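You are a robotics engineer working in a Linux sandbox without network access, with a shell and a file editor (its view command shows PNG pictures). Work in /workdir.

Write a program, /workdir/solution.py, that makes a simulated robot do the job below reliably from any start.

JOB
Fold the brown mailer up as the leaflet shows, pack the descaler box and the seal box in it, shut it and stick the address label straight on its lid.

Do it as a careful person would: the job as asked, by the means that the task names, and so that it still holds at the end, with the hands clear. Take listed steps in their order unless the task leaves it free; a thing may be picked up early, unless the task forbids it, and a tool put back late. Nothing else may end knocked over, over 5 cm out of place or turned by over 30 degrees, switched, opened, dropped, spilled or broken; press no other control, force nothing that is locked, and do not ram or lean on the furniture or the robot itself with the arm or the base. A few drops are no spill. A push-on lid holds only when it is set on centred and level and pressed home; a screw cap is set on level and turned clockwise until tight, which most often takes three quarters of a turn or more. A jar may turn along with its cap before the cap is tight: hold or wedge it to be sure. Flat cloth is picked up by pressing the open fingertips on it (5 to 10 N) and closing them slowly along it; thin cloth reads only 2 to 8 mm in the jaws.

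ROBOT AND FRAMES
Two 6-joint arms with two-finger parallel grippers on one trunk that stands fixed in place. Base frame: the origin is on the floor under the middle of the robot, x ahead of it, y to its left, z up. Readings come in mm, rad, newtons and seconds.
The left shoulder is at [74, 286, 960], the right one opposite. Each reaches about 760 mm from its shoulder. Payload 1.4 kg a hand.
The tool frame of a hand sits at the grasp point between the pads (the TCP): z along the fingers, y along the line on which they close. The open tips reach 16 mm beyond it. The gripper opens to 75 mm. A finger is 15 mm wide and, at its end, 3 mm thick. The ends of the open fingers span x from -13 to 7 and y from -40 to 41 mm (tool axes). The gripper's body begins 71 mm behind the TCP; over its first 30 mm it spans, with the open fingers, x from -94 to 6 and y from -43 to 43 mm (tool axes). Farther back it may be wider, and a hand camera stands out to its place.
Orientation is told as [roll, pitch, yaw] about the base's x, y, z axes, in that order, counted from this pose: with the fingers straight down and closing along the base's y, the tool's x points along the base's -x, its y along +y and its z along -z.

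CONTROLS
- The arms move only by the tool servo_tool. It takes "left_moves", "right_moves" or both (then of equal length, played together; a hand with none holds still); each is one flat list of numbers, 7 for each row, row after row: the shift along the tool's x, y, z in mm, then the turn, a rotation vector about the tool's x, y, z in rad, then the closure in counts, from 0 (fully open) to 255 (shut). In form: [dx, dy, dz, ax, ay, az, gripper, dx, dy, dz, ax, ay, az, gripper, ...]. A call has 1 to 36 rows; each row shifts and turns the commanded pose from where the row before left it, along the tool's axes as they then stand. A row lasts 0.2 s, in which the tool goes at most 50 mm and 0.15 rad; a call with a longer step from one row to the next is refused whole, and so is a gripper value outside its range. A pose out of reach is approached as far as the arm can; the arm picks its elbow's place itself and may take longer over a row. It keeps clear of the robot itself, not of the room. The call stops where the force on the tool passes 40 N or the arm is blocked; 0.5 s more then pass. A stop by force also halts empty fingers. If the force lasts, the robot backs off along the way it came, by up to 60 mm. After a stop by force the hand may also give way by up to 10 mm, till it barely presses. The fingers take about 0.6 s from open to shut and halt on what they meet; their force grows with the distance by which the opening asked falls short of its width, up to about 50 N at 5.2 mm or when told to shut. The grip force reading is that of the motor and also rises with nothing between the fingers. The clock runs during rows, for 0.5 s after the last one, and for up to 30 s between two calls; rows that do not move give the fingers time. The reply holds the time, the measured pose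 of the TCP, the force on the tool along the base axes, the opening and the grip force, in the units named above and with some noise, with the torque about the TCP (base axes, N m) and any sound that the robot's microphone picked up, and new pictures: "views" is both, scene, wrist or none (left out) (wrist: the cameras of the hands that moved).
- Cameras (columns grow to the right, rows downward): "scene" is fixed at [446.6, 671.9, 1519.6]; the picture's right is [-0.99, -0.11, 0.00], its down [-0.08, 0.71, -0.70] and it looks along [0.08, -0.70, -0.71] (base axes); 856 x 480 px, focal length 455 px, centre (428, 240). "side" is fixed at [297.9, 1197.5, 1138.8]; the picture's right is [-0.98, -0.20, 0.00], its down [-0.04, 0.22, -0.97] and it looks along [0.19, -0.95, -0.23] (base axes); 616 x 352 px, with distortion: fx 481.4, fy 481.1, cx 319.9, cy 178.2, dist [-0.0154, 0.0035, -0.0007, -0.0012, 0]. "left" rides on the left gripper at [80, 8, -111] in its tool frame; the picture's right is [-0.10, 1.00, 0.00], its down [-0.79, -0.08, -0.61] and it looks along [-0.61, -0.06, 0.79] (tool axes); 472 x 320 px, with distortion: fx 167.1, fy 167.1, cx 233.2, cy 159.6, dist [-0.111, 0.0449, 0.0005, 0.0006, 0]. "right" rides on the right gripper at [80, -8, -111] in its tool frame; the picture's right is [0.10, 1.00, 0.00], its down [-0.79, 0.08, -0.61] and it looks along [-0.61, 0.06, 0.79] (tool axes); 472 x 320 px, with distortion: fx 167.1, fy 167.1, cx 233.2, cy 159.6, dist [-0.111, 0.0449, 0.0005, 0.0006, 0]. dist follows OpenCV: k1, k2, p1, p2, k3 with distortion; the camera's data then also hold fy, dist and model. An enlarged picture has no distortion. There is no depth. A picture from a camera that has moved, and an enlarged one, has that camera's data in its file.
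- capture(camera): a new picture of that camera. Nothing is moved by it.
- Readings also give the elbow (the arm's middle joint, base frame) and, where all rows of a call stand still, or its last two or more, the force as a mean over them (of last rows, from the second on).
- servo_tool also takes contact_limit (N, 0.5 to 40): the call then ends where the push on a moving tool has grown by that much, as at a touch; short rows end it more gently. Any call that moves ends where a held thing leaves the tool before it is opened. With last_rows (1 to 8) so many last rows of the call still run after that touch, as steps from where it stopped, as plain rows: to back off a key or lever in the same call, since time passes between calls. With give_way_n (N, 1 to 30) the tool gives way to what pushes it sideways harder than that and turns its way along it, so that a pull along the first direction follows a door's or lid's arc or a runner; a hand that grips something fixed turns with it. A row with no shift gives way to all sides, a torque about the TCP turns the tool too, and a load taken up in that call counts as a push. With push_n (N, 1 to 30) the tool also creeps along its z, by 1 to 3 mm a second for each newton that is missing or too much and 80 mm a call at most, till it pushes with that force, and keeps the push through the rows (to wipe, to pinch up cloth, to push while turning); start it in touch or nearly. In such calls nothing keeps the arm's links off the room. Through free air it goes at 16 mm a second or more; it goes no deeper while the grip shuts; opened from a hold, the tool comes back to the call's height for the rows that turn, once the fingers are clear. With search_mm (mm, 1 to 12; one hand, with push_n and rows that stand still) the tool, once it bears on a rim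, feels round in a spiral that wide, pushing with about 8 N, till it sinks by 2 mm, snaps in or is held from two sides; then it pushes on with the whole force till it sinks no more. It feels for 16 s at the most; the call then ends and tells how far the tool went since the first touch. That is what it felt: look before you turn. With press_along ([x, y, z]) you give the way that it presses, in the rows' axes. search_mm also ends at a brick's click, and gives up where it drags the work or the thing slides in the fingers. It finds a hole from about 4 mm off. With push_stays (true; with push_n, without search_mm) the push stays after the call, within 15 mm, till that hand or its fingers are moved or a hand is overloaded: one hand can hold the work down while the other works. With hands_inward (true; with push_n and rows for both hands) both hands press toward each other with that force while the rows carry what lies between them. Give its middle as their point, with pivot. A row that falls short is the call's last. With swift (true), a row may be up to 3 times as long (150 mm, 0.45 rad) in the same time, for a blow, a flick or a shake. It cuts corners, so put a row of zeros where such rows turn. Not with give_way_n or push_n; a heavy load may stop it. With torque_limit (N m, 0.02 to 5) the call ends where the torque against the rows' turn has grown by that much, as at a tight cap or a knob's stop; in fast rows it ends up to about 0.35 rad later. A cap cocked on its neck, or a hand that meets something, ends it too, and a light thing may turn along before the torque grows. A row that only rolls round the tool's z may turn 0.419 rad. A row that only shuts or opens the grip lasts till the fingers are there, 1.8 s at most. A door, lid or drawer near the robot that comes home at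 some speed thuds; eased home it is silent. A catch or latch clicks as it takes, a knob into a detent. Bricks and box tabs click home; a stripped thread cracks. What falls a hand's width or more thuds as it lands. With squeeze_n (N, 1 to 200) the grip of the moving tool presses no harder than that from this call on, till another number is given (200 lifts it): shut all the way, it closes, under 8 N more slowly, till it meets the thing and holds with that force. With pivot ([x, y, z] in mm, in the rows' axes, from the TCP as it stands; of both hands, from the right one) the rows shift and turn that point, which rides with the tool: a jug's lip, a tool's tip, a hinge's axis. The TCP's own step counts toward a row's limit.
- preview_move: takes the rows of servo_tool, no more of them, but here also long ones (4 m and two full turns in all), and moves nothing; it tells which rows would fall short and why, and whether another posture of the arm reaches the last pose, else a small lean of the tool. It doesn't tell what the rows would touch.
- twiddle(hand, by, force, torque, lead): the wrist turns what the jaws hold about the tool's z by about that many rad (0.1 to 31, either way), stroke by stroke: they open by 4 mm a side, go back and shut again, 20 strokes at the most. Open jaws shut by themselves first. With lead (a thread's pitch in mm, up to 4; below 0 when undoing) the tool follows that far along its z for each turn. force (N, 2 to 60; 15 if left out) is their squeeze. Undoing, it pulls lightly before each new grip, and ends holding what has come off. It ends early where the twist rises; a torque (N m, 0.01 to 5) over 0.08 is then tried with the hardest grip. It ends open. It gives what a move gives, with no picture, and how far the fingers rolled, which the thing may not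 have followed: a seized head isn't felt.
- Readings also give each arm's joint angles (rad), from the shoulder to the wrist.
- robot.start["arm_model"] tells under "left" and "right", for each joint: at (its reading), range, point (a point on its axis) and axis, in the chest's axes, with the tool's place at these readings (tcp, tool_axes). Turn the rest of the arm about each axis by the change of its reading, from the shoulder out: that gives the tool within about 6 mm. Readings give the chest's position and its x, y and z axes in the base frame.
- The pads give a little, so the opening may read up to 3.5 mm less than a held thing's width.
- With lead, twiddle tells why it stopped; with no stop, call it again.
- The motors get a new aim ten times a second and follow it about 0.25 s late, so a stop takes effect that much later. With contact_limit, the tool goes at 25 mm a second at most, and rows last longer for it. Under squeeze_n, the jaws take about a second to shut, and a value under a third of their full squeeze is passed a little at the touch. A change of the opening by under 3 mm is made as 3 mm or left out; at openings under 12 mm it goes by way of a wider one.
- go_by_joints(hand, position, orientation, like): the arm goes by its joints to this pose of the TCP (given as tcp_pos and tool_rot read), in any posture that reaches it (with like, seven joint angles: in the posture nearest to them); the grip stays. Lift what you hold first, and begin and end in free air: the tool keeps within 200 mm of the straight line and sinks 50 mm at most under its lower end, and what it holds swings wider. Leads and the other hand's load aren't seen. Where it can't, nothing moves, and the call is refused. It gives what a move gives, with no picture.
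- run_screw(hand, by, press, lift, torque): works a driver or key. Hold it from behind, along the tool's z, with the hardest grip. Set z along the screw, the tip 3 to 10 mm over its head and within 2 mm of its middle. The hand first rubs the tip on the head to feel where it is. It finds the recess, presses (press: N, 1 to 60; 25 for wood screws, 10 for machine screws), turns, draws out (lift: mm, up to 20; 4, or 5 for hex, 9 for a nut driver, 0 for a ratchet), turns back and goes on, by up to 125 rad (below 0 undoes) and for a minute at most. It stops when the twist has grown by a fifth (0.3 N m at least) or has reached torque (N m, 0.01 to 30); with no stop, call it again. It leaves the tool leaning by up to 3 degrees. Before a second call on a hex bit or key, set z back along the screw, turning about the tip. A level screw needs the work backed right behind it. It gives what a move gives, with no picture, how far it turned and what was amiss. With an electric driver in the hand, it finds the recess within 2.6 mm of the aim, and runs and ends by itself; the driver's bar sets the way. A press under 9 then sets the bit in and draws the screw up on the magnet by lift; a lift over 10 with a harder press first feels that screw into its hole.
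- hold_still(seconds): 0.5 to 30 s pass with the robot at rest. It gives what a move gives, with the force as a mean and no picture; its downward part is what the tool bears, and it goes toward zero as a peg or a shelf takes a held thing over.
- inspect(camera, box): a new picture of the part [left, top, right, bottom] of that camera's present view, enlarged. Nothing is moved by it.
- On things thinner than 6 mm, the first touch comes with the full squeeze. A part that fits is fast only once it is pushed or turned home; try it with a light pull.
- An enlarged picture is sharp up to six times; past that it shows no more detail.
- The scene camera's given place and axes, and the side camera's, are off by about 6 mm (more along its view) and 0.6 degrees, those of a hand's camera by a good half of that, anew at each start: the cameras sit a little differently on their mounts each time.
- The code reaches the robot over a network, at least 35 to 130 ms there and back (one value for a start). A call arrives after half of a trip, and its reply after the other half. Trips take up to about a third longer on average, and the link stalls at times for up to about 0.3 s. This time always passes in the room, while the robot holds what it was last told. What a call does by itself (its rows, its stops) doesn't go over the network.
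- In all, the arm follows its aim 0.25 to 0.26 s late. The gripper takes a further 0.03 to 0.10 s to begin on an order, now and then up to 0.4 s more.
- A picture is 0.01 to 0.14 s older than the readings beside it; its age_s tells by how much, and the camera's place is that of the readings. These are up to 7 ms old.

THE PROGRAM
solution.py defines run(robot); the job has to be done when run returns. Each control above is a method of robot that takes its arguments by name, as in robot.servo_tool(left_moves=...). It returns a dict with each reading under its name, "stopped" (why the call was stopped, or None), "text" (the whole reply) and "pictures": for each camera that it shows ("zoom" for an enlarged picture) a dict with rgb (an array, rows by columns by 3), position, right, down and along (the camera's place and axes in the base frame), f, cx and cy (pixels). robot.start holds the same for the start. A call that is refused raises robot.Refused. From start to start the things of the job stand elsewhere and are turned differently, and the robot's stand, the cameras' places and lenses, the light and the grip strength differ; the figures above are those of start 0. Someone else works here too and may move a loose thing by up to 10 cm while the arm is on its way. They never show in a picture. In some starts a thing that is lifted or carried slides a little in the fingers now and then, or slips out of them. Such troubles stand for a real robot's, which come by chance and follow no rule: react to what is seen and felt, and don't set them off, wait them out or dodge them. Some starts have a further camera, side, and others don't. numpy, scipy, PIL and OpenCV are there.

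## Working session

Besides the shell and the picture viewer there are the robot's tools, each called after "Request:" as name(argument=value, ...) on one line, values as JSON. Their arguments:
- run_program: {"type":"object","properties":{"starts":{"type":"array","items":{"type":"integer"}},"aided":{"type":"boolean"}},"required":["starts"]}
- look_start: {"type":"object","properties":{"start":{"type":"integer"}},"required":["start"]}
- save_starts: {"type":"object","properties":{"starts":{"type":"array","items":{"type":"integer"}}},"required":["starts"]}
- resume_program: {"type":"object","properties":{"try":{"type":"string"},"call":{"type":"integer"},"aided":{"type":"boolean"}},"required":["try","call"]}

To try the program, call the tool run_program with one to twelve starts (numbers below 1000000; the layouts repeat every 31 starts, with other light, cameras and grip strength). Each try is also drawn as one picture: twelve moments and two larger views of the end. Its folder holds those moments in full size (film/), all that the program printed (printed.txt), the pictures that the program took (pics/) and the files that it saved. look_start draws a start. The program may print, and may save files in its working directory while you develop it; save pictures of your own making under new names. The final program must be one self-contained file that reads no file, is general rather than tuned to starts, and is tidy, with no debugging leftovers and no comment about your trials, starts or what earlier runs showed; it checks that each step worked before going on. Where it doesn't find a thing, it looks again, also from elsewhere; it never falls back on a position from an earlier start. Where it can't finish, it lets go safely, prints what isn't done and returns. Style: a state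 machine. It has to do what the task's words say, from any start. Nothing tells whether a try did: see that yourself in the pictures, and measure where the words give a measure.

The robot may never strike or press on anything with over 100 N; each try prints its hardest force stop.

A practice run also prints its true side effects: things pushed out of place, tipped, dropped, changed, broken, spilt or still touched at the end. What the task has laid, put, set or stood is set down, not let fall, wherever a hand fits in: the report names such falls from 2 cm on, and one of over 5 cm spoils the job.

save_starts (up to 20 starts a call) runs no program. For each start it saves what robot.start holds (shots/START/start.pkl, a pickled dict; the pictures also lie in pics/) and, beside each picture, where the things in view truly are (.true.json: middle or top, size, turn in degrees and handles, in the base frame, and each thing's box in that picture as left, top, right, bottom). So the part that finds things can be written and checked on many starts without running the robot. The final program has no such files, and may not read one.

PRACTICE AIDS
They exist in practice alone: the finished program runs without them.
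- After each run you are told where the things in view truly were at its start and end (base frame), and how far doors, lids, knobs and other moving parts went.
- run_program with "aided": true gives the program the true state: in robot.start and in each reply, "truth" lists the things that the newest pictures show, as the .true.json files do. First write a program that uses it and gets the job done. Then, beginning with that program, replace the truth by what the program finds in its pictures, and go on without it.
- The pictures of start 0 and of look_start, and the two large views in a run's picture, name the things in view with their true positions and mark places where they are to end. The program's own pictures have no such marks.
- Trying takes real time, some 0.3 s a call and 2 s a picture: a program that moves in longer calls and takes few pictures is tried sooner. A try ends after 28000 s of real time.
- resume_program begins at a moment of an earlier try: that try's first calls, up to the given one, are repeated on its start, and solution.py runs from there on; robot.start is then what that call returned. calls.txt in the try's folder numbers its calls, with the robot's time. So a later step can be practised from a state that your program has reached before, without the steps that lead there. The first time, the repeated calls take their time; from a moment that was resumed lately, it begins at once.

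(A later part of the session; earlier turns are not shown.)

View /workdir/runs/003_start0/pics/001_zoom.png

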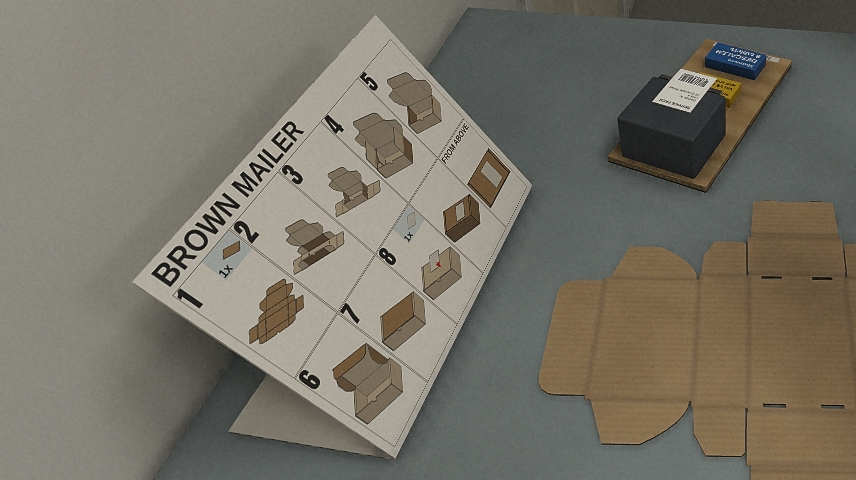

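View /workdir/runs/003_start0/pics/006_zoom.png

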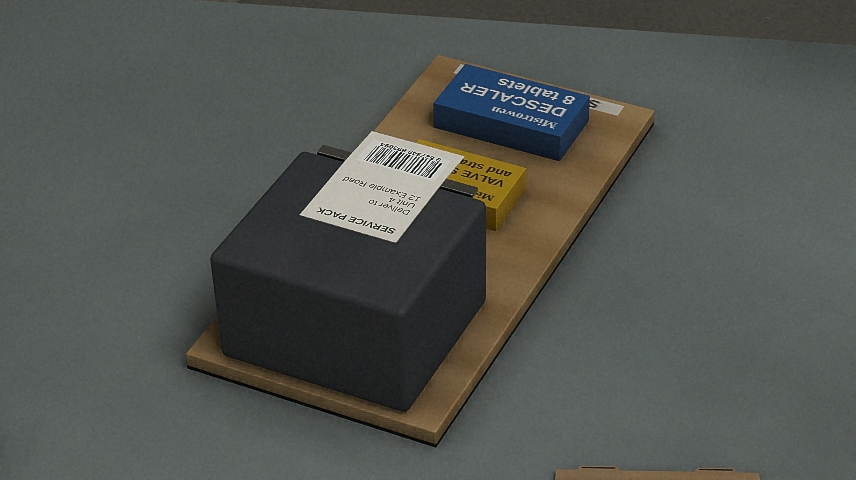

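View /workdir/runs/003_start0/pics/007_zoom.png

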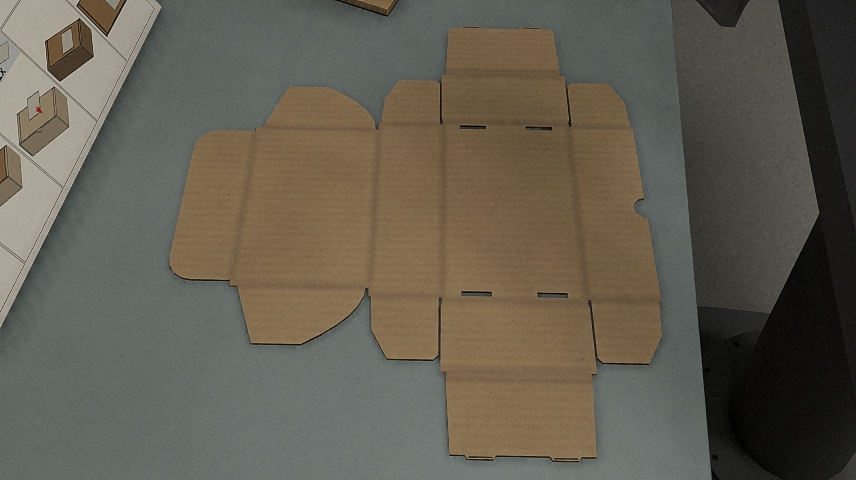

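View /workdir/runs/003_start0/pics/008_zoom.png

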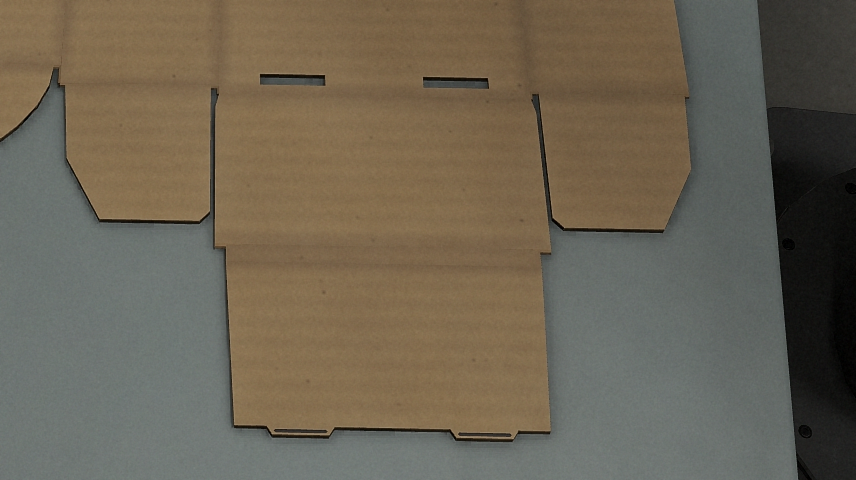

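```bash
cd /workdir; python3 - <<'EOF'
import json,glob,pickle,numpy as np
for i in range(40):
    th={}
    for f in glob.glob(f'shots/{i}/pics/*.true.json'):
        for t in json.load(open(f))['things']: th[t['name']]=t
    s=pickle.load(open(f'shots/{i}/start.pkl','rb'))
    def g(n):
        t=th.get(n)
        if not t: return '-'
        return f"{[int(v) for v in t['centre']]} {int(t['yaw'])}"
    print(i,g('brown mailer'),th['brown mailer']['size'] if i<3 or th['brown mailer']['size']!=[196.0,123.0,3.0] else '','D',g('descaler box'),'S',g('seal box'),'L',g('address label'),'cam',s['pictures']['scene']['position'].astype(int).tolist(),int(s['pictures']['scene']['f']),'side' in s['pictures'], set(k for k in th if not k.startswith('brown'))-{'descaler box','seal box','address label'} or '', [th[n]['size'] for n in ('descaler box','seal box','address label') if n in th] if i<4 else '')
EOF
```

```text
0 [424, 115, 741] -84 [196.0, 123.0, 3.0] D [561, -416, 762] -17 S [586, -335, 761] -17 L [616, -241, 827] -17 cam [446, 671, 1519] 455 True  [[90.0, 50.0, 20.0], [75.0, 46.0, 18.0], [60.0, 90.0, 0.0]]
1 [410, 231, 741] -63 [196.0, 123.0, 3.0] D [424, -114, 762] -139 S [480, -178, 761] -139 L [543, -253, 827] -139 cam [-283, -752, 1718] 659 True  [[90.0, 50.0, 20.0], [75.0, 46.0, 18.0], [60.0, 90.0, 0.0]]
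2 [388, 266, 741] -88 [196.0, 123.0, 3.0] D [382, -234, 762] -39 S [436, -169, 761] -39 L [498, -93, 827] -39 cam [107, 702, 1525] 471 True  [[90.0, 50.0, 20.0], [75.0, 46.0, 18.0], [60.0, 90.0, 0.0]]
3 [359, 215, 741] -51  D [651, -135, 762] 106 S [570, -159, 761] 106 L [476, -186, 827] 106 cam [512, 796, 1504] 470 True  [[90.0, 50.0, 20.0], [75.0, 46.0, 18.0], [60.0, 90.0, 0.0]]
4 [437, 276, 741] -93  D [379, -166, 762] -84 S [463, -158, 761] -84 L [561, -149, 827] -84 cam [-357, -683, 1648] 659 True  
5 [404, 169, 741] -79  D [674, -91, 762] 107 S [593, -115, 761] 107 L [499, -144, 827] 107 cam [149, 940, 1853] 659 True  
6 [439, 63, 741] -96  D [457, -231, 762] -167 S [475, -314, 761] -167 L [497, -409, 827] -167 cam [498, 627, 1620] 480 True {'service pack board', 'label feeder'} 
7 [385, 95, 741] -109  D [628, -238, 762] 120 S [554, -280, 761] 120 L [469, -329, 827] 120 cam [415, -830, 1466] 659 True {'label feeder'} 
8 [446, 314, 741] -100  D [635, -55, 762] 163 S [611, -137, 761] 163 L [583, -231, 827] 163 cam [259, 607, 1770] 471 True {'label feeder'} 
9 [477, 306, 741] -79  D [486, -86, 762] -118 S [561, -125, 761] -118 L [648, -171, 827] -118 cam [197, 715, 1591] 437 True  
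10 [416, 331, 741] -117  D [459, -102, 762] -83 S [544, -91, 761] -83 L [641, -78, 827] -83 cam [-32, -628, 1912] 631 True  
11 [422, 200, 741] -93  D [342, -287, 762] -59 S [416, -243, 761] -59 L [500, -193, 827] -59 cam [-154, 757, 2304] 659 True  
12 [445, 217, 741] -63  D [547, -205, 762] -62 S [621, -165, 761] -62 L [708, -118, 827] -62 cam [199, 764, 1457] 440 True  
13 [362, 130, 741] -71  D [375, -413, 762] -8 S [386, -329, 761] -8 L [399, -232, 827] -8 cam [-16, 439, 1679] 515 True {'label feeder'} 
14 [419, 181, 741] -73  D [482, -337, 762] -52 S [549, -285, 761] -52 L [626, -225, 827] -52 cam [286, 638, 1593] 424 True  
15 [311, 161, 741] -73  D [367, -230, 762] 162 S [341, -311, 761] 162 L [311, -404, 827] 162 cam [187, 543, 1663] 404 True {'service pack board', 'label feeder'} 
16 [317, 150, 741] -120  D [503, -287, 762] 106 S [421, -310, 761] 106 L [327, -337, 827] 106 cam [382, 806, 1368] 515 True {'service pack board', 'label feeder'} 
17 [316, 205, 741] -138  D [379, -149, 762] -100 S [463, -163, 761] -100 L [559, -180, 827] -100 cam [20, 749, 1350] 620 True  
18 [415, 218, 741] -47  D [577, -299, 762] 67 S [499, -267, 761] 67 L [408, -229, 827] 67 cam [867, -577, 1456] 496 True {'service pack board', 'label feeder'} 
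19 [483, 238, 741] -68  D [620, -222, 762] 57 S [549, -176, 761] 57 L [466, -123, 827] 57 cam [280, -658, 1597] 659 True {'label feeder'} 
20 [369, 276, 741] -90  D [405, -249, 762] -36 S [456, -180, 761] -36 L [514, -102, 827] -36 cam [214, 765, 1562] 466 True  
21 [424, 218, 741] -41  D [653, -256, 762] 24 S [619, -179, 761] 24 L [579, -89, 827] 24 cam [195, -615, 1600] 467 True  
22 [452, 324, 741] -124  D [552, -88, 762] 176 S [547, -173, 761] 176 L [541, -270, 827] 176 cam [332, -522, 1707] 587 True {'label feeder'} 
23 [410, 26, 741] -87  D [571, -425, 762] -18 S [598, -344, 761] -18 L [628, -251, 827] -18 cam [217, 496, 1548] 464 True  
24 [321, 112, 741] -62  D [506, -272, 762] 80 S [423, -257, 761] 80 L [326, -239, 827] 80 cam [289, 737, 1446] 479 True {'service pack board', 'label feeder'} 
25 [429, 240, 741] -69  D [540, -184, 762] 80 S [457, -169, 761] 80 L [360, -152, 827] 80 cam [-478, 802, 1650] 659 True  
26 [346, 263, 741] -36  D [313, -269, 762] -20 S [342, -189, 761] -20 L [375, -97, 827] -20 cam [-223, -682, 2322] 659 True {'service pack board', 'label feeder'} 
27 [300, 240, 741] -92  D [237, -182, 762] -74 S [318, -158, 761] -74 L [412, -131, 827] -74 cam [57, 911, 1385] 630 True {'service pack board'} 
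28 [446, 269, 741] -50  D [588, -54, 762] 171 S [575, -138, 761] 171 L [559, -235, 827] 171 cam [195, 832, 1430] 435 True  
29 [316, 226, 741] -98  D [587, -183, 762] 76 S [504, -162, 761] 76 L [409, -138, 827] 76 cam [8, -678, 1955] 659 True  
30 [379, 241, 741] -41  D [391, -250, 762] -35 S [440, -181, 761] -35 L [496, -101, 827] -35 cam [134, -573, 1656] 442 True  
31 [424, 115, 741] -84  D [561, -416, 762] -17 S [586, -335, 761] -17 L [616, -241, 827] -17 cam [313, 640, 1526] 442 True  
32 [410, 230, 741] -63  D [424, -114, 762] -139 S [479, -179, 761] -139 L [543, -253, 827] -139 cam [-142, 1324, 1860] 659 True {'service pack board'} 
33 [388, 266, 741] -88  D [382, -234, 762] -39 S [436, -169, 761] -39 L [498, -93, 827] -39 cam [-507, -869, 2020] 659 True {'label feeder'} 
34 [359, 215, 741] -51  D [651, -135, 762] 106 S [570, -159, 761] 106 L [476, -186, 827] 106 cam [526, 852, 1435] 483 True  
35 [437, 276, 741] -93  D [378, -167, 762] -84 S [463, -158, 761] -84 L [561, -149, 827] -84 cam [482, 777, 1549] 447 True  
36 [404, 169, 741] -79  D [674, -91, 762] 107 S [593, -115, 761] 107 L [499, -144, 827] 107 cam [364, 770, 1573] 510 True  
37 [439, 63, 741] -96  D [457, -231, 762] -167 S [475, -314, 761] -167 L [497, -409, 827] -167 cam [207, 999, 1659] 659 True {'label feeder'} 
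38 [385, 95, 741] -109  D [628, -238, 762] 120 S [554, -280, 761] 120 L [469, -329, 827] 120 cam [237, 627, 1473] 459 True {'label feeder'} 
39 [446, 314, 741] -100  D [635, -55, 762] 163 S [611, -137, 761] 163 L [583, -231, 827] 163 cam [531, 847, 1608] 449 True {'label feeder'} 
```

```bash
cd /workdir; cat > solution.py <<'EOF'
import numpy as np, cv2, json
def run(robot):
    for cam,box in [('scene',[90,20,230,130]),('scene',[200,0,340,100]),('scene',[100,110,240,220]),('scene',[220,70,360,180]),('scene',[80,0,350,240])]:
        r=robot.inspect(camera=cam,box=box)
EOF
python3 - <<'EOF'
import json,glob
for i in (6,15,18):
    th={}
    for f in glob.glob(f'shots/{i}/pics/*.true.json'):
        for t in json.load(open(f))['things']: th[t['name']]=t
    for n,t in th.items():
        if n in('service pack board','label feeder','address label'): print(i,t)
names={}
for f in glob.glob(f'shots/*/pics/*.true.json'):
    for t in json.load(open(f))['things']: names[t['name']]=names.get(t['name'],0)+1
print(names)
EOF
```

```text
6 {'name': 'address label', 'centre': [497.0, -409.0, 827.0], 'size': [60.0, 90.0, 0.0], 'yaw': -167.0, 'tilt': 0, 'foot_top_z': [826.0, 828.0], 'box': [48, 186, 96, 206]}
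6 {'name': 'service pack board', 'centre': [482.0, -343.0, 746.0], 'size': [160.0, 340.0, 12.0], 'yaw': -167.0, 'tilt': 0, 'foot_top_z': [740.0, 752.0], 'box': [39, 130, 171, 195]}
6 {'name': 'label feeder', 'centre': [505.0, -446.0, 789.0], 'size': [120.0, 118.0, 75.0], 'yaw': -167.0, 'tilt': 0, 'foot_top_z': [752.0, 827.0], 'box': [16, 161, 110, 215]}
15 {'name': 'address label', 'centre': [311.0, -404.0, 827.0], 'size': [60.0, 90.0, 0.0], 'yaw': 162.0, 'tilt': 0, 'foot_top_z': [826.0, 828.0], 'box': [-87, 132, 21, 168]}
15 {'name': 'service pack board', 'centre': [332.0, -340.0, 746.0], 'size': [160.0, 340.0, 12.0], 'yaw': 162.0, 'tilt': 0, 'foot_top_z': [740.0, 752.0], 'box': [-98, 70, 142, 176]}
15 {'name': 'label feeder', 'centre': [300.0, -441.0, 789.0], 'size': [120.0, 118.0, 75.0], 'yaw': 162.0, 'tilt': 0, 'foot_top_z': [752.0, 827.0], 'box': [-94, 87, 44, 177]}
18 {'name': 'address label', 'centre': [408.0, -229.0, 827.0], 'size': [60.0, 90.0, 0.0], 'yaw': 67.0, 'tilt': 0, 'foot_top_z': [826.0, 828.0], 'box': [66, 145, 106, 180]}
18 {'name': 'label feeder', 'centre': [373.0, -214.0, 789.0], 'size': [120.0, 118.0, 75.0], 'yaw': 67.0, 'tilt': 0, 'foot_top_z': [752.0, 827.0], 'box': [36, 102, 133, 176]}
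18 {'name': 'service pack board', 'centre': [471.0, -255.0, 746.0], 'size': [160.0, 340.0, 12.0], 'yaw': 67.0, 'tilt': 0, 'foot_top_z': [740.0, 752.0], 'box': [61, 94, 147, 202]}
{'brown mailer': 160, 'descaler box': 160, 'brown mailer inside': 160, 'seal box': 160, 'address label': 160, 'brown mailer front wall': 160, 'brown mailer right front ear': 160, 'brown mailer right outer wall': 160, 'brown mailer right wall top': 160, 'brown mailer left front ear': 148, 'brown mailer back wall': 160, 'brown mailer right inner wall': 148, 'brown mailer left outer wall': 148, 'brown mailer right back ear': 132, 'brown mailer left wall top': 104, 'brown mailer left back ear': 60, 'brown mailer right lid wing': 48, 'label feeder': 60, 'brown mailer left inner wall': 52, 'brown mailer lid': 24, 'service pack board': 32}
```

Request:
run_program(starts=[17])

```text
start 17: the program ran to its end; ended at 1 s after 5 calls; force stops 0; side effects: none; picture: runs/004_start17/film.png
truly, at the start (base frame, mm): brown mailer middle [316.0, 205.0, 741.0], turned -138.0 degrees; descaler box middle [379.0, -149.0, 762.0], turned -100.0 degrees; brown mailer inside top [319.0, 202.0, 743.0], turned -138.0 degrees; seal box middle [463.0, -163.0, 761.0], turned -100.0 degrees; address label middle [559.0, -180.0, 827.0], turned -100.0 degrees; brown mailer back wall middle [379.0, 136.0, 741.0], turned to -0.0 degrees (shut 90.0, open 0.0); brown mailer right outer wall middle [220.0, 118.0, 741.0], turned to 0.0 degrees (shut 90.0, open 0.0); brown mailer right back ear middle [287.0, 55.0, 741.0], turned to 0.0 degrees (shut 90.0, open 0.0); brown mailer right wall top middle [194.0, 95.0, 741.0], turned to 0.0 degrees (shut 90.0, open 0.0); brown mailer front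 wall middle [254.0, 274.0, 741.0], turned to 0.0 degrees (shut 90.0, open 0.0); brown mailer right front ear middle [164.0, 191.0, 741.0], turned to -0.0 degrees (shut 90.0, open 0.0); brown mailer right lid wing middle [359.0, -7.0, 741.0], turned to 0.0 degrees (shut 90.0, open 0.0); brown mailer right inner wall middle [168.0, 72.0, 741.0], turned to 0.0 degrees (shut 90.0, open 0.0); brown mailer lid middle [440.0, 68.0, 741.0], turned to 0.0 degrees (shut 90.0, open 0.0); brown mailer left outer wall middle [413.0, 292.0, 741.0], turned to 0.0 degrees (shut 90.0, open 0.0); brown mailer left back ear middle [468.0, 219.0, 741.0], turned to 0.0 degrees (shut 90.0, open 0.0)
truly, at the end (base frame, mm): brown mailer middle [316.0, 205.0, 741.0], turned -138.0 degrees; descaler box middle [379.0, -149.0, 762.0], turned -100.0 degrees; brown mailer inside top [319.0, 202.0, 743.0], turned -138.0 degrees; seal box middle [463.0, -163.0, 761.0], turned -100.0 degrees; address label middle [559.0, -180.0, 827.0], turned -100.0 degrees; brown mailer back wall middle [379.0, 136.0, 741.0], turned to -0.0 degrees (shut 90.0, open 0.0); brown mailer right outer wall middle [220.0, 118.0, 741.0], turned to 0.0 degrees (shut 90.0, open 0.0); brown mailer right back ear middle [287.0, 55.0, 741.0], turned to 0.0 degrees (shut 90.0, open 0.0); brown mailer right wall top middle [194.0, 95.0, 741.0], turned to 0.0 degrees (shut 90.0, open 0.0); brown mailer front wall middle [254.0, 274.0, 741.0], turned to 0.0 degrees (shut 90.0, open 0.0); brown mailer right front ear middle [164.0, 191.0, 741.0], turned to -0.0 degrees (shut 90.0, open 0.0); brown mailer right lid wing middle [359.0, -7.0, 741.0], turned to 0.0 degrees (shut 90.0, open 0.0); brown mailer right inner wall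 middle [168.0, 72.0, 741.0], turned to 0.0 degrees (shut 90.0, open 0.0); brown mailer lid middle [440.0, 68.0, 741.0], turned to 0.0 degrees (shut 90.0, open 0.0); brown mailer left outer wall middle [413.0, 292.0, 741.0], turned to 0.0 degrees (shut 90.0, open 0.0); brown mailer left back ear middle [468.0, 219.0, 741.0], turned to 0.0 degrees (shut 90.0, open 0.0)
truly, parts that move: brown mailer back wall turns from 90 (shut) to 0 (open) degrees: -0 at the start, -0 to -0 on the way, -0 at the end; brown mailer right outer wall turns from 90 (shut) to 0 (open) degrees: 0 at the start, 0 to 0 on the way, 0 at the end; brown mailer right back ear turns from 90 (shut) to 0 (open) degrees: 0 at the start, 0 to 0 on the way, 0 at the end; brown mailer right wall top turns from 90 (shut) to 0 (open) degrees: 0 at the start, 0 to 0 on the way, 0 at the end; brown mailer front wall turns from 90 (shut) to 0 (open) degrees: 0 at the start, 0 to 0 on the way, 0 at the end; brown mailer right front ear turns from 90 (shut) to 0 (open) degrees: -0 at the start, -0 to -0 on the way, -0 at the end; brown mailer right lid wing turns from 90 (shut) to 0 (open) degrees: 0 at the start, 0 to 0 on the way, 0 at the end; brown mailer right inner wall turns from 90 (shut) to 0 (open) degrees: 0 at the start, 0 to 0 on the way, 0 at the end
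```

```bash
cd /workdir; python3 - <<'EOF'
import cv2,numpy as np
ims=[cv2.imread(f'runs/004_start17/pics/00{i}_zoom.png') for i in range(1,5)]
cv2.imwrite('pics/m.png',np.vstack([np.hstack(ims[:2]),np.hstack(ims[2:])]))
EOF
```

```text
(no output)
```

View /workdir/pics/m.png

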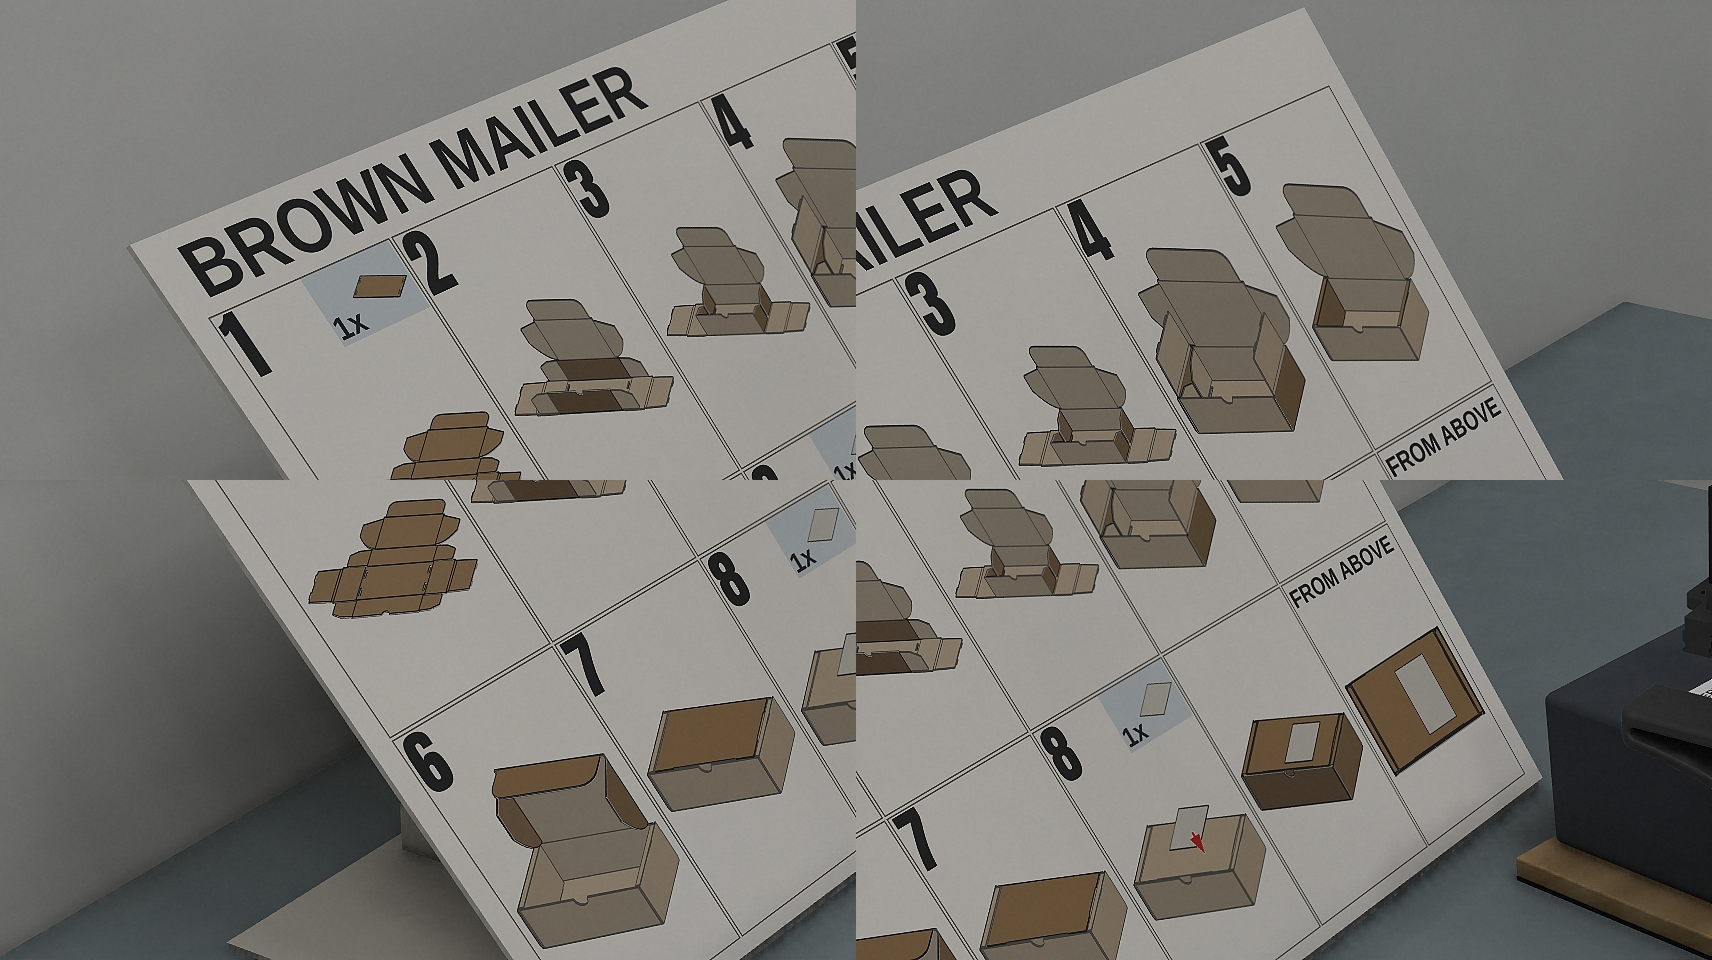

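```bash
cd /workdir; pip list 2>/dev/null | head -30
python3 - <<'EOF'
import cv2,numpy as np,json
im=cv2.imread('runs/004_start17/pics/004_zoom.png')
# last two cells' corners
src=np.float32([[1283-856,585-480],[1388-856,523-480],[1524-856,772-480],[1428-856,843-480]])
dst=np.float32([[400,20],[700,20],[700,620],[400,620]])
H=cv2.getPerspectiveTransform(src,dst)
cv2.imwrite('pics/m.png',cv2.warpPerspective(im,H,(760,640),flags=cv2.INTER_CUBIC))
# rectified blank
p=json.load(open('runs/003_start0/pics/007_zoom.json'));im=cv2.imread('runs/003_start0/pics/007_zoom.png')
print(p)
S=2.2
u,v=np.meshgrid(np.arange(-290,290,1/S),np.arange(340,-150,-1/S))
yaw=np.radians(-84.3);c=np.array([424.2,114.6])
X=np.stack([c[0]+u*np.cos(yaw)-v*np.sin(yaw),c[1]+u*np.sin(yaw)+v*np.cos(yaw),np.full_like(u,743)],-1)-p['position']
z=X@p['along'];mx=X@p['right']/z*p['f']+p['cx'];my=X@p['down']/z*p['f']+p['cy']
o=cv2.remap(im,mx.astype('f'),my.astype('f'),cv2.INTER_CUBIC)
for k in range(-250,300,50):
    x=int((k+290)*S);cv2.line(o,(x,0),(x,12),(0,0,255));cv2.putText(o,str(k),(x-15,25),0,.45,(255,255,255))
for k in range(-100,350,50):
    y=int((340-k)*S);cv2.line(o,(0,y),(12,y),(0,0,255));cv2.putText(o,str(k),(15,y+4),0,.45,(255,255,255))
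cv2.imwrite('pics/m2.png',o)
EOF
```

```text
{'position': [446.6, 671.9, 1519.6], 'right': [-0.994, -0.1092, 0.0], 'down': [-0.0777, 0.7075, -0.7025], 'along': [0.0767, -0.6983, -0.7117], 'f': 1016.3, 'cx': 423.5, 'cy': 33.5, 'age_s': 0.043}
```

View /workdir/pics/m.png

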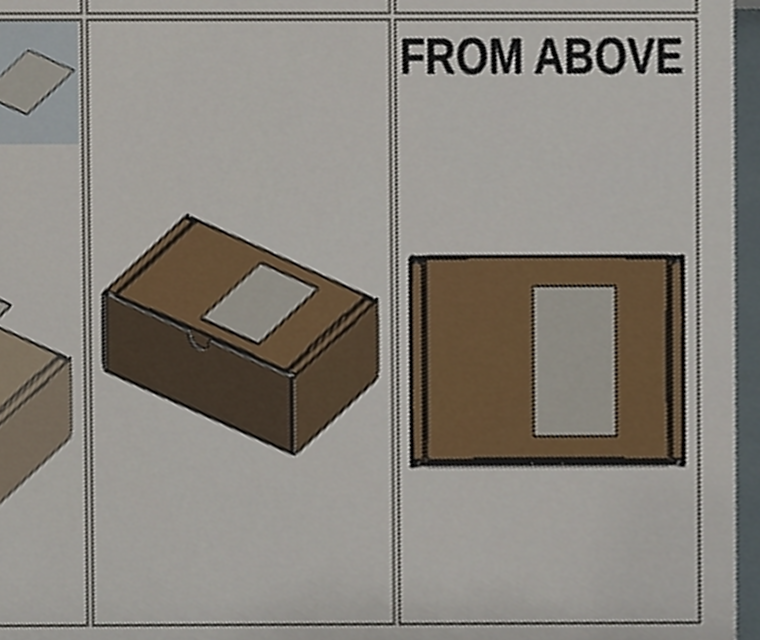

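View /workdir/pics/m2.png

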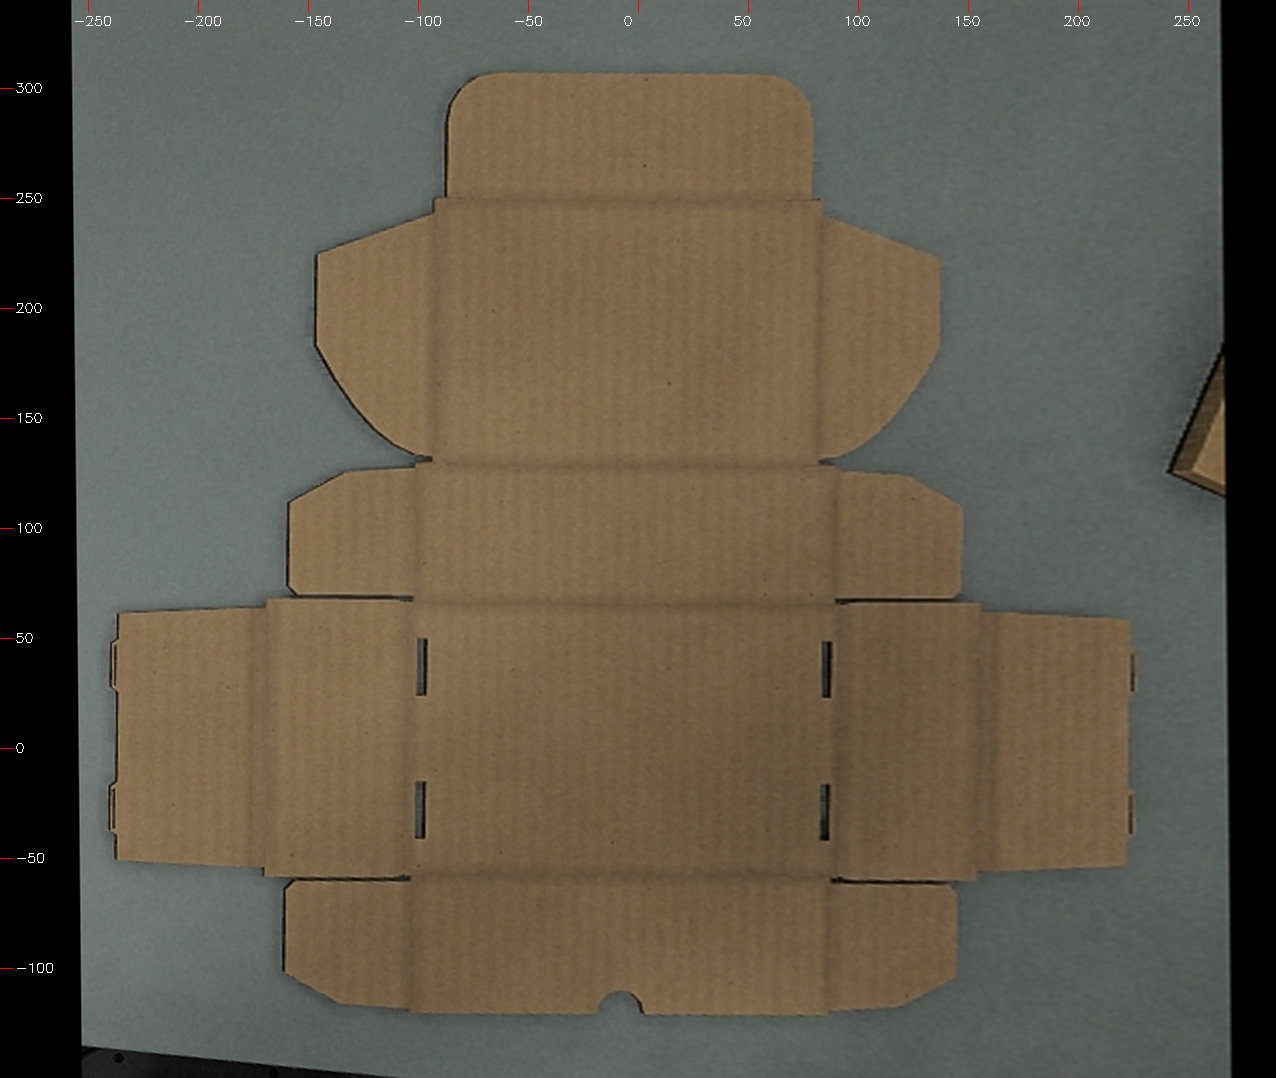

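```bash
cd /workdir
mkdir -p src; cat > src/kin.py <<'EOF'
import numpy as np
from scipy.spatial.transform import Rotation as Rot
R_DOWN=np.diag([-1.,1.,-1.])
def rpy_to_R(rpy): return Rot.from_euler('xyz',rpy).as_matrix()@R_DOWN
def R_to_rpy(R): return Rot.from_matrix(R@R_DOWN.T).as_euler('xyz')
def rv(v): return Rot.from_rotvec(v).as_matrix()
def logR(R): return Rot.from_matrix(R).as_rotvec()
EOF
cat > solution.py <<'EOF'
import sys; sys.path.insert(0,'/workdir/src')
from kin import *
np.set_printoptions(precision=3,suppress=True)
def run(robot):
    st={'r':robot.start}
    def pose(h): return np.array(st['r'][h+'_tcp_pos']),rpy_to_R(st['r'][h+'_tool_rot'])
    def show(tag,h='left'):
        r=st['r'];print(tag,r['time_s'],r[h+'_tcp_pos'],r[h+'_tool_rot'],r[h+'_contact_force'],r[h+'_finger_gap'],r['stopped'])
    def rows(p0,R0,p1,R1,g):
        w=logR(R0.T@R1);n=int(max(np.linalg.norm(p1-p0)/30,np.linalg.norm(w)/.12))+1
        out=[];R=R0
        for i in range(n):
            out+=list(R.T@(p1-p0)/n)+list(w/n)+[g];R=R@rv(w/n)
        return [float(v) for v in out]
    def go(p,rpy,g=0,h='left'):
        p0,R0=pose(h)
        st['r']=robot.servo_tool(**{h+'_moves':rows(p0,R0,np.array(p,float),rpy_to_R(rpy),g)},views='none');show('go %s %s'%(p,rpy),h)
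    def zoom(cam,P,half):
        c=robot.start['pictures'][cam];X=np.array(P)-c['position'];z=X@c['along']
        x=X@c['right']/z*c['f']+c['cx'];y=X@c['down']/z*c['f']+c['cy'];h=half/z*c['f']
        robot.inspect(camera=cam,box=[int(x-h),int(y-h),int(x+h),int(y+h)])
    go([400,400,1000],[0,0,0])
    print(st['r']['text'])
    for i in range(3):
        st['r']=robot.servo_tool(left_moves=[0,0,0,0,0,0,0],views='none');show('zero')
    for i in range(6):
        st['r']=robot.servo_tool(left_moves=[0,2,0,0,0,0,0],views='none');show('y+2')
    for i in range(6):
        st['r']=robot.servo_tool(left_moves=[0,0,-2,0,0,0,0],views='none');show('up2')
    for i in range(6):
        st['r']=robot.servo_tool(left_moves=[0,0,2,0,0,0,0],views='none');show('dn2')
    P=[430,650,1000]
    go(P,[0,0,0]);zoom('side',np.add(P,[30,0,70]),130);zoom('side',np.add(P,[10,0,20]),50)
    go(P,[0,0,1.45]);zoom('side',np.add(P,[0,0,70]),130);zoom('side',np.add(P,[0,0,20]),50)
    go(P,[0,0,1.45],255);zoom('side',np.add(P,[0,0,20]),50)
    robot.capture(camera='left')
    robot.inspect(camera='left',box=[150,110,320,250])
    print(robot.preview_move(left_moves=[0,300,0,0,0,0,0,0,0,100,0,0,0,0]))
EOF
```

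```text
(no output)
```

Request:
run_program(starts=[0])

```text
start 0: the program ran to its end; ended at 25 s after 33 calls; force stops 0; side effects: none; picture: runs/005_start0/film.png
truly, at the start (base frame, mm): brown mailer middle [424.0, 115.0, 741.0], turned -84.0 degrees; descaler box middle [561.0, -416.0, 762.0], turned -17.0 degrees; brown mailer inside top [428.0, 115.0, 743.0], turned -84.0 degrees; seal box middle [586.0, -335.0, 761.0], turned -17.0 degrees; address label middle [616.0, -241.0, 827.0], turned -17.0 degrees; brown mailer right front ear middle [345.0, -16.0, 741.0], turned to -0.0 degrees (shut 90.0, open 0.0); brown mailer front wall middle [332.0, 106.0, 741.0], turned to 0.0 degrees (shut 90.0, open 0.0); brown mailer right outer wall middle [437.0, -15.0, 741.0], turned to 0.0 degrees (shut 90.0, open 0.0); brown mailer right wall top middle [440.0, -49.0, 741.0], turned to 0.0 degrees (shut 90.0, open 0.0); brown mailer left front ear middle [321.0, 228.0, 741.0], turned to -0.0 degrees (shut 90.0, open 0.0); brown mailer right inner wall middle [443.0, -84.0, 741.0], turned to 0.0 degrees (shut 90.0, open 0.0); brown mailer left outer wall middle [412.0, 244.0, 741.0], turned to 0.0 degrees (shut 90.0, open 0.0); brown mailer right back ear middle [527.0, 2.0, 741.0], turned to 0.0 degrees (shut 90.0, open 0.0); brown mailer back wall middle [517.0, 124.0, 741.0], turned to -0.0 degrees (shut 90.0, open 0.0); brown mailer left wall top middle [408.0, 279.0, 741.0], turned to 0.0 degrees (shut 90.0, open 0.0); brown mailer left inner wall middle [405.0, 313.0, 741.0], turned to 0.0 degrees (shut 90.0, open 0.0)
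truly, at the end (base frame, mm): brown mailer middle [424.0, 115.0, 741.0], turned -84.0 degrees; descaler box middle [561.0, -416.0, 762.0], turned -17.0 degrees; brown mailer inside top [428.0, 115.0, 743.0], turned -84.0 degrees; seal box middle [586.0, -335.0, 761.0], turned -17.0 degrees; address label middle [616.0, -241.0, 827.0], turned -17.0 degrees; brown mailer left inner wall middle [405.0, 313.0, 741.0], turned to 0.0 degrees (shut 90.0, open 0.0); brown mailer left wall top middle [408.0, 279.0, 741.0], turned to 0.0 degrees (shut 90.0, open 0.0); brown mailer left outer wall middle [412.0, 244.0, 741.0], turned to 0.0 degrees (shut 90.0, open 0.0); brown mailer left back ear middle [504.0, 245.0, 741.0], turned to 0.0 degrees (shut 90.0, open 0.0); brown mailer left front ear middle [321.0, 228.0, 741.0], turned to -0.0 degrees (shut 90.0, open 0.0); brown mailer left lid wing middle [598.0, 242.0, 741.0], turned to 0.0 degrees (shut 90.0, open 0.0); brown mailer back wall middle [517.0, 124.0, 741.0], turned to -0.0 degrees (shut 90.0, open 0.0)
truly, parts that move: brown mailer right front ear turns from 90 (shut) to 0 (open) degrees: -0 at the start, -0 to -0 on the way, -0 at the end; brown mailer front wall turns from 90 (shut) to 0 (open) degrees: 0 at the start, 0 to 0 on the way, 0 at the end; brown mailer right outer wall turns from 90 (shut) to 0 (open) degrees: 0 at the start, 0 to 0 on the way, 0 at the end; brown mailer right wall top turns from 90 (shut) to 0 (open) degrees: 0 at the start, 0 to 0 on the way, 0 at the end; brown mailer left front ear turns from 90 (shut) to 0 (open) degrees: -0 at the start, -0 to -0 on the way, -0 at the end; brown mailer right inner wall turns from 90 (shut) to 0 (open) degrees: 0 at the start, 0 to 0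 on the way, 0 at the end; brown mailer left outer wall turns from 90 (shut) to 0 (open) degrees: 0 at the start, 0 to 0 on the way, 0 at the end; brown mailer right back ear turns from 90 (shut) to 0 (open) degrees: 0 at the start, 0 to 0 on the way, 0 at the end
-0.004, 0.002] [-0.2, -0.6, -0.3] 75.0 None
zero 4.9 [400.8, 404.7, 1000.2] [0.016, -0.004, 0.002] [-1.4, 0.3, -0.1] 75.0 None
zero 5.7 [400.8, 404.7, 1000.2] [0.016, -0.004, 0.002] [-1.6, -0.3, -0.3] 75.0 None
y+2 6.5 [400.8, 405.3, 1000.2] [0.016, -0.004, 0.002] [-0.6, 0.1, -0.4] 75.0 None
y+2 7.3 [400.1, 407.0, 1001.0] [0.016, -0.004, 0.0] [0.4, 0.0, -0.1] 75.0 None
y+2 8.1 [399.8, 407.8, 1000.5] [0.016, 0.0, 0.0] [-0.9, -0.4, -0.6] 75.0 None
y+2 9.0 [399.9, 409.9, 1001.0] [0.016, -0.002, 0.0] [0.1, 0.2, 0.1] 75.0 None
y+2 9.8 [399.3, 411.3, 1000.4] [0.016, 0.0, 0.0] [-0.2, -0.7, -1.1] 75.0 None
y+2 10.6 [399.4, 413.7, 1000.3] [0.016, -0.002, 0.0] [-1.0, -0.4, -0.5] 75.0 None
up2 11.4 [399.1, 413.5, 1000.7] [0.016, 0.0, 0.0] [-2.0, 0.0, -0.6] 75.0 None
up2 12.2 [398.7, 413.3, 1000.9] [0.016, 0.0, 0.0] [1.0, -0.7, -0.1] 75.0 None
up2 13.1 [398.9, 413.2, 1000.7] [0.016, 0.0, 0.0] [0.6, 0.0, -0.3] 75.0 None
up2 13.9 [398.4, 413.3, 1001.0] [0.016, -0.002, 0.0] [1.2, 0.0, 0.6] 75.0 None
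up2 14.7 [397.7, 413.5, 1001.2] [0.016, 0.0, 0.0] [0.5, 0.1, 0.0] 75.0 None
up2 15.5 [397.8, 413.5, 1001.1] [0.016, 0.0, 0.0] [0.1, -0.9, -0.7] 75.0 None
dn2 16.3 [397.4, 413.1, 999.9] [0.016, 0.0, 0.0] [2.0, 0.8, 0.9] 75.0 None
dn2 17.1 [397.0, 413.3, 997.9] [0.016, 0.002, 0.001] [1.7, -0.6, -0.8] 75.0 None
dn2 18.0 [397.2, 413.3, 996.6] [0.016, 0.0, 0.001] [3.1, 0.4, 0.8] 75.0 None
dn2 18.8 [397.0, 413.1, 995.4] [0.016, -0.002, 0.002] [-0.6, 0.9, 0.3] 75.0 None
dn2 19.6 [397.7, 413.6, 994.2] [0.016, -0.002, 0.002] [0.9, -0.3, 0.8] 75.0 None
dn2 20.4 [397.8, 412.8, 990.6] [0.016, 0.0, 0.0] [1.5, -0.3, -0.4] 75.0 None
go [430, 650, 1000] [0, 0, 0] 21.5 [403.6, 461.2, 992.6] [0.016, -0.019, 0.002] [-2.7, -0.3, -1.4] 75.0 None
go [430, 650, 1000] [0, 0, 1.45] 22.6 [404.9, 467.6, 991.5] [0.017, -0.023, 0.045] [2.5, -0.1, 1.6] 75.0 None
go [430, 650, 1000] [0, 0, 1.45] 24.2 [404.7, 474.6, 990.0] [0.012, -0.03, 0.106] [-0.5, -0.7, 0.7] 0.0 None
{'stopped': None, 'text': 'left hand would fall short: row 1, 2 (row 1: joint 4 at its end (1 is at the shoulder); short by 281.0 mm and 0.0 rad; no clear posture reaches the last pose from here; it does with the tool turned by [0.524, 0.052, 0.017] rad about the base axes)', 'left hand would fall short': 'row 1, 2 (row 1: joint 4 at its end (1 is at the shoulder); short by 281.0 mm and 0.0 rad; no clear posture reaches the last pose from here; it does with the tool turned by [0.524, 0.052, 0.017] rad about the base axes)', 'pictures': {}}
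```

```bash
cd /workdir; head -32 runs/005_start0/printed.txt | cut -c1-200; cat runs/005_start0/calls.txt | tail -12;  grep -n "^go" runs/005_start0/printed.txt
```

```text
go [400, 400, 1000] [0, 0, 0] 3.2 [400.3, 404.7, 1000.1] [0.016, -0.002, 0.002] [-3.3, -0.4, -1.9] 75.0 None
time_s: 3.2
left_tcp_pos: [400.3, 404.7, 1000.1]
left_tool_rot: [0.016, -0.002, 0.002]
left_contact_force: [-3.3, -0.4, -1.9]
left_ft_torque: [0.06, -0.08, -0.01]
left_finger_gap: 75.0
left_gripper_force: 0.1
left_joint angles: [-0.26, 0.515, 0.0, 1.093, 1.527, 1.585, -0.258]
left_elbow: [204.8, 339.0, 1190.0]
right_tcp_pos: [225.6, -505.1, 994.2]
right_tool_rot: [-0.017, -0.002, 0.0]
right_contact_force: [0.1, 0.6, 0.1]
right_ft_torque: [0.02, -0.03, 0.01]
right_finger_gap: 75.0
right_gripper_force: 0.1
right_joint angles: [-0.768, 0.068, 0.0, 1.698, 1.361, 1.581, -0.768]
right_elbow: [87.0, -325.8, 1223.0]
left joints allow a turn about the tool's z of: [1.745, -2.443]
chest position: [-0.0, 0.1, 960.0]
chest axes: [[1.0, 0.0, 0.0], [0.0, 1.0, 0.0], [0.0, 0.0, 1.0]]
zero 4.0 [400.8, 404.7, 1000.2] [0.016, -0.004, 0.002] [-0.2, -0.6, -0.3] 75.0 None
zero 4.9 [400.8, 404.7, 1000.2] [0.016, -0.004, 0.002] [-1.4, 0.3, -0.1] 75.0 None
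zero 5.7 [400.8, 404.7, 1000.2] [0.016, -0.004, 0.002] [-1.6, -0.3, -0.3] 75.0 None
y+2 6.5 [400.8, 405.3, 1000.2] [0.016, -0.004, 0.002] [-0.6, 0.1, -0.4] 75.0 None
y+2 7.3 [400.1, 407.0, 1001.0] [0.016, -0.004, 0.0] [0.4, 0.0, -0.1] 75.0 None
y+2 8.1 [399.8, 407.8, 1000.5] [0.016, 0.0, 0.0] [-0.9, -0.4, -0.6] 75.0 None
y+2 9.0 [399.9, 409.9, 1001.0] [0.016, -0.002, 0.0] [0.1, 0.2, 0.1] 75.0 None
y+2 9.8 [399.3, 411.3, 1000.4] [0.016, 0.0, 0.0] [-0.2, -0.7, -1.1] 75.0 None
y+2 10.6 [399.4, 413.7, 1000.3] [0.016, -0.002, 0.0] [-1.0, -0.4, -0.5] 75.0 None
up2 11.4 [399.1, 413.5, 1000.7] [0.016, 0.0, 0.0] [-2.0, 0.0, -0.6] 75.0 None
up2 12.2 [398.7, 413.3, 1000.9] [0.016, 0.0, 0.0] [1.0, -0.7, -0.1] 75.0 None
22 20.4 s servo_tool
23 21.5 s servo_tool
24 21.6 s inspect
25 21.7 s inspect
26 22.6 s servo_tool
27 22.7 s inspect
28 22.8 s inspect
29 24.2 s servo_tool
30 24.3 s inspect
31 24.4 s capture
32 24.6 s inspect
33 24.7 s preview_move
1:go [400, 400, 1000] [0, 0, 0] 3.2 [400.3, 404.7, 1000.1] [0.016, -0.002, 0.002] [-3.3, -0.4, -1.9] 75.0 None
43:go [430, 650, 1000] [0, 0, 0] 21.5 [403.6, 461.2, 992.6] [0.016, -0.019, 0.002] [-2.7, -0.3, -1.4] 75.0 None
44:go [430, 650, 1000] [0, 0, 1.45] 22.6 [404.9, 467.6, 991.5] [0.017, -0.023, 0.045] [2.5, -0.1, 1.6] 75.0 None
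45:go [430, 650, 1000] [0, 0, 1.45] 24.2 [404.7, 474.6, 990.0] [0.012, -0.03, 0.106] [-0.5, -0.7, 0.7] 0.0 None
```

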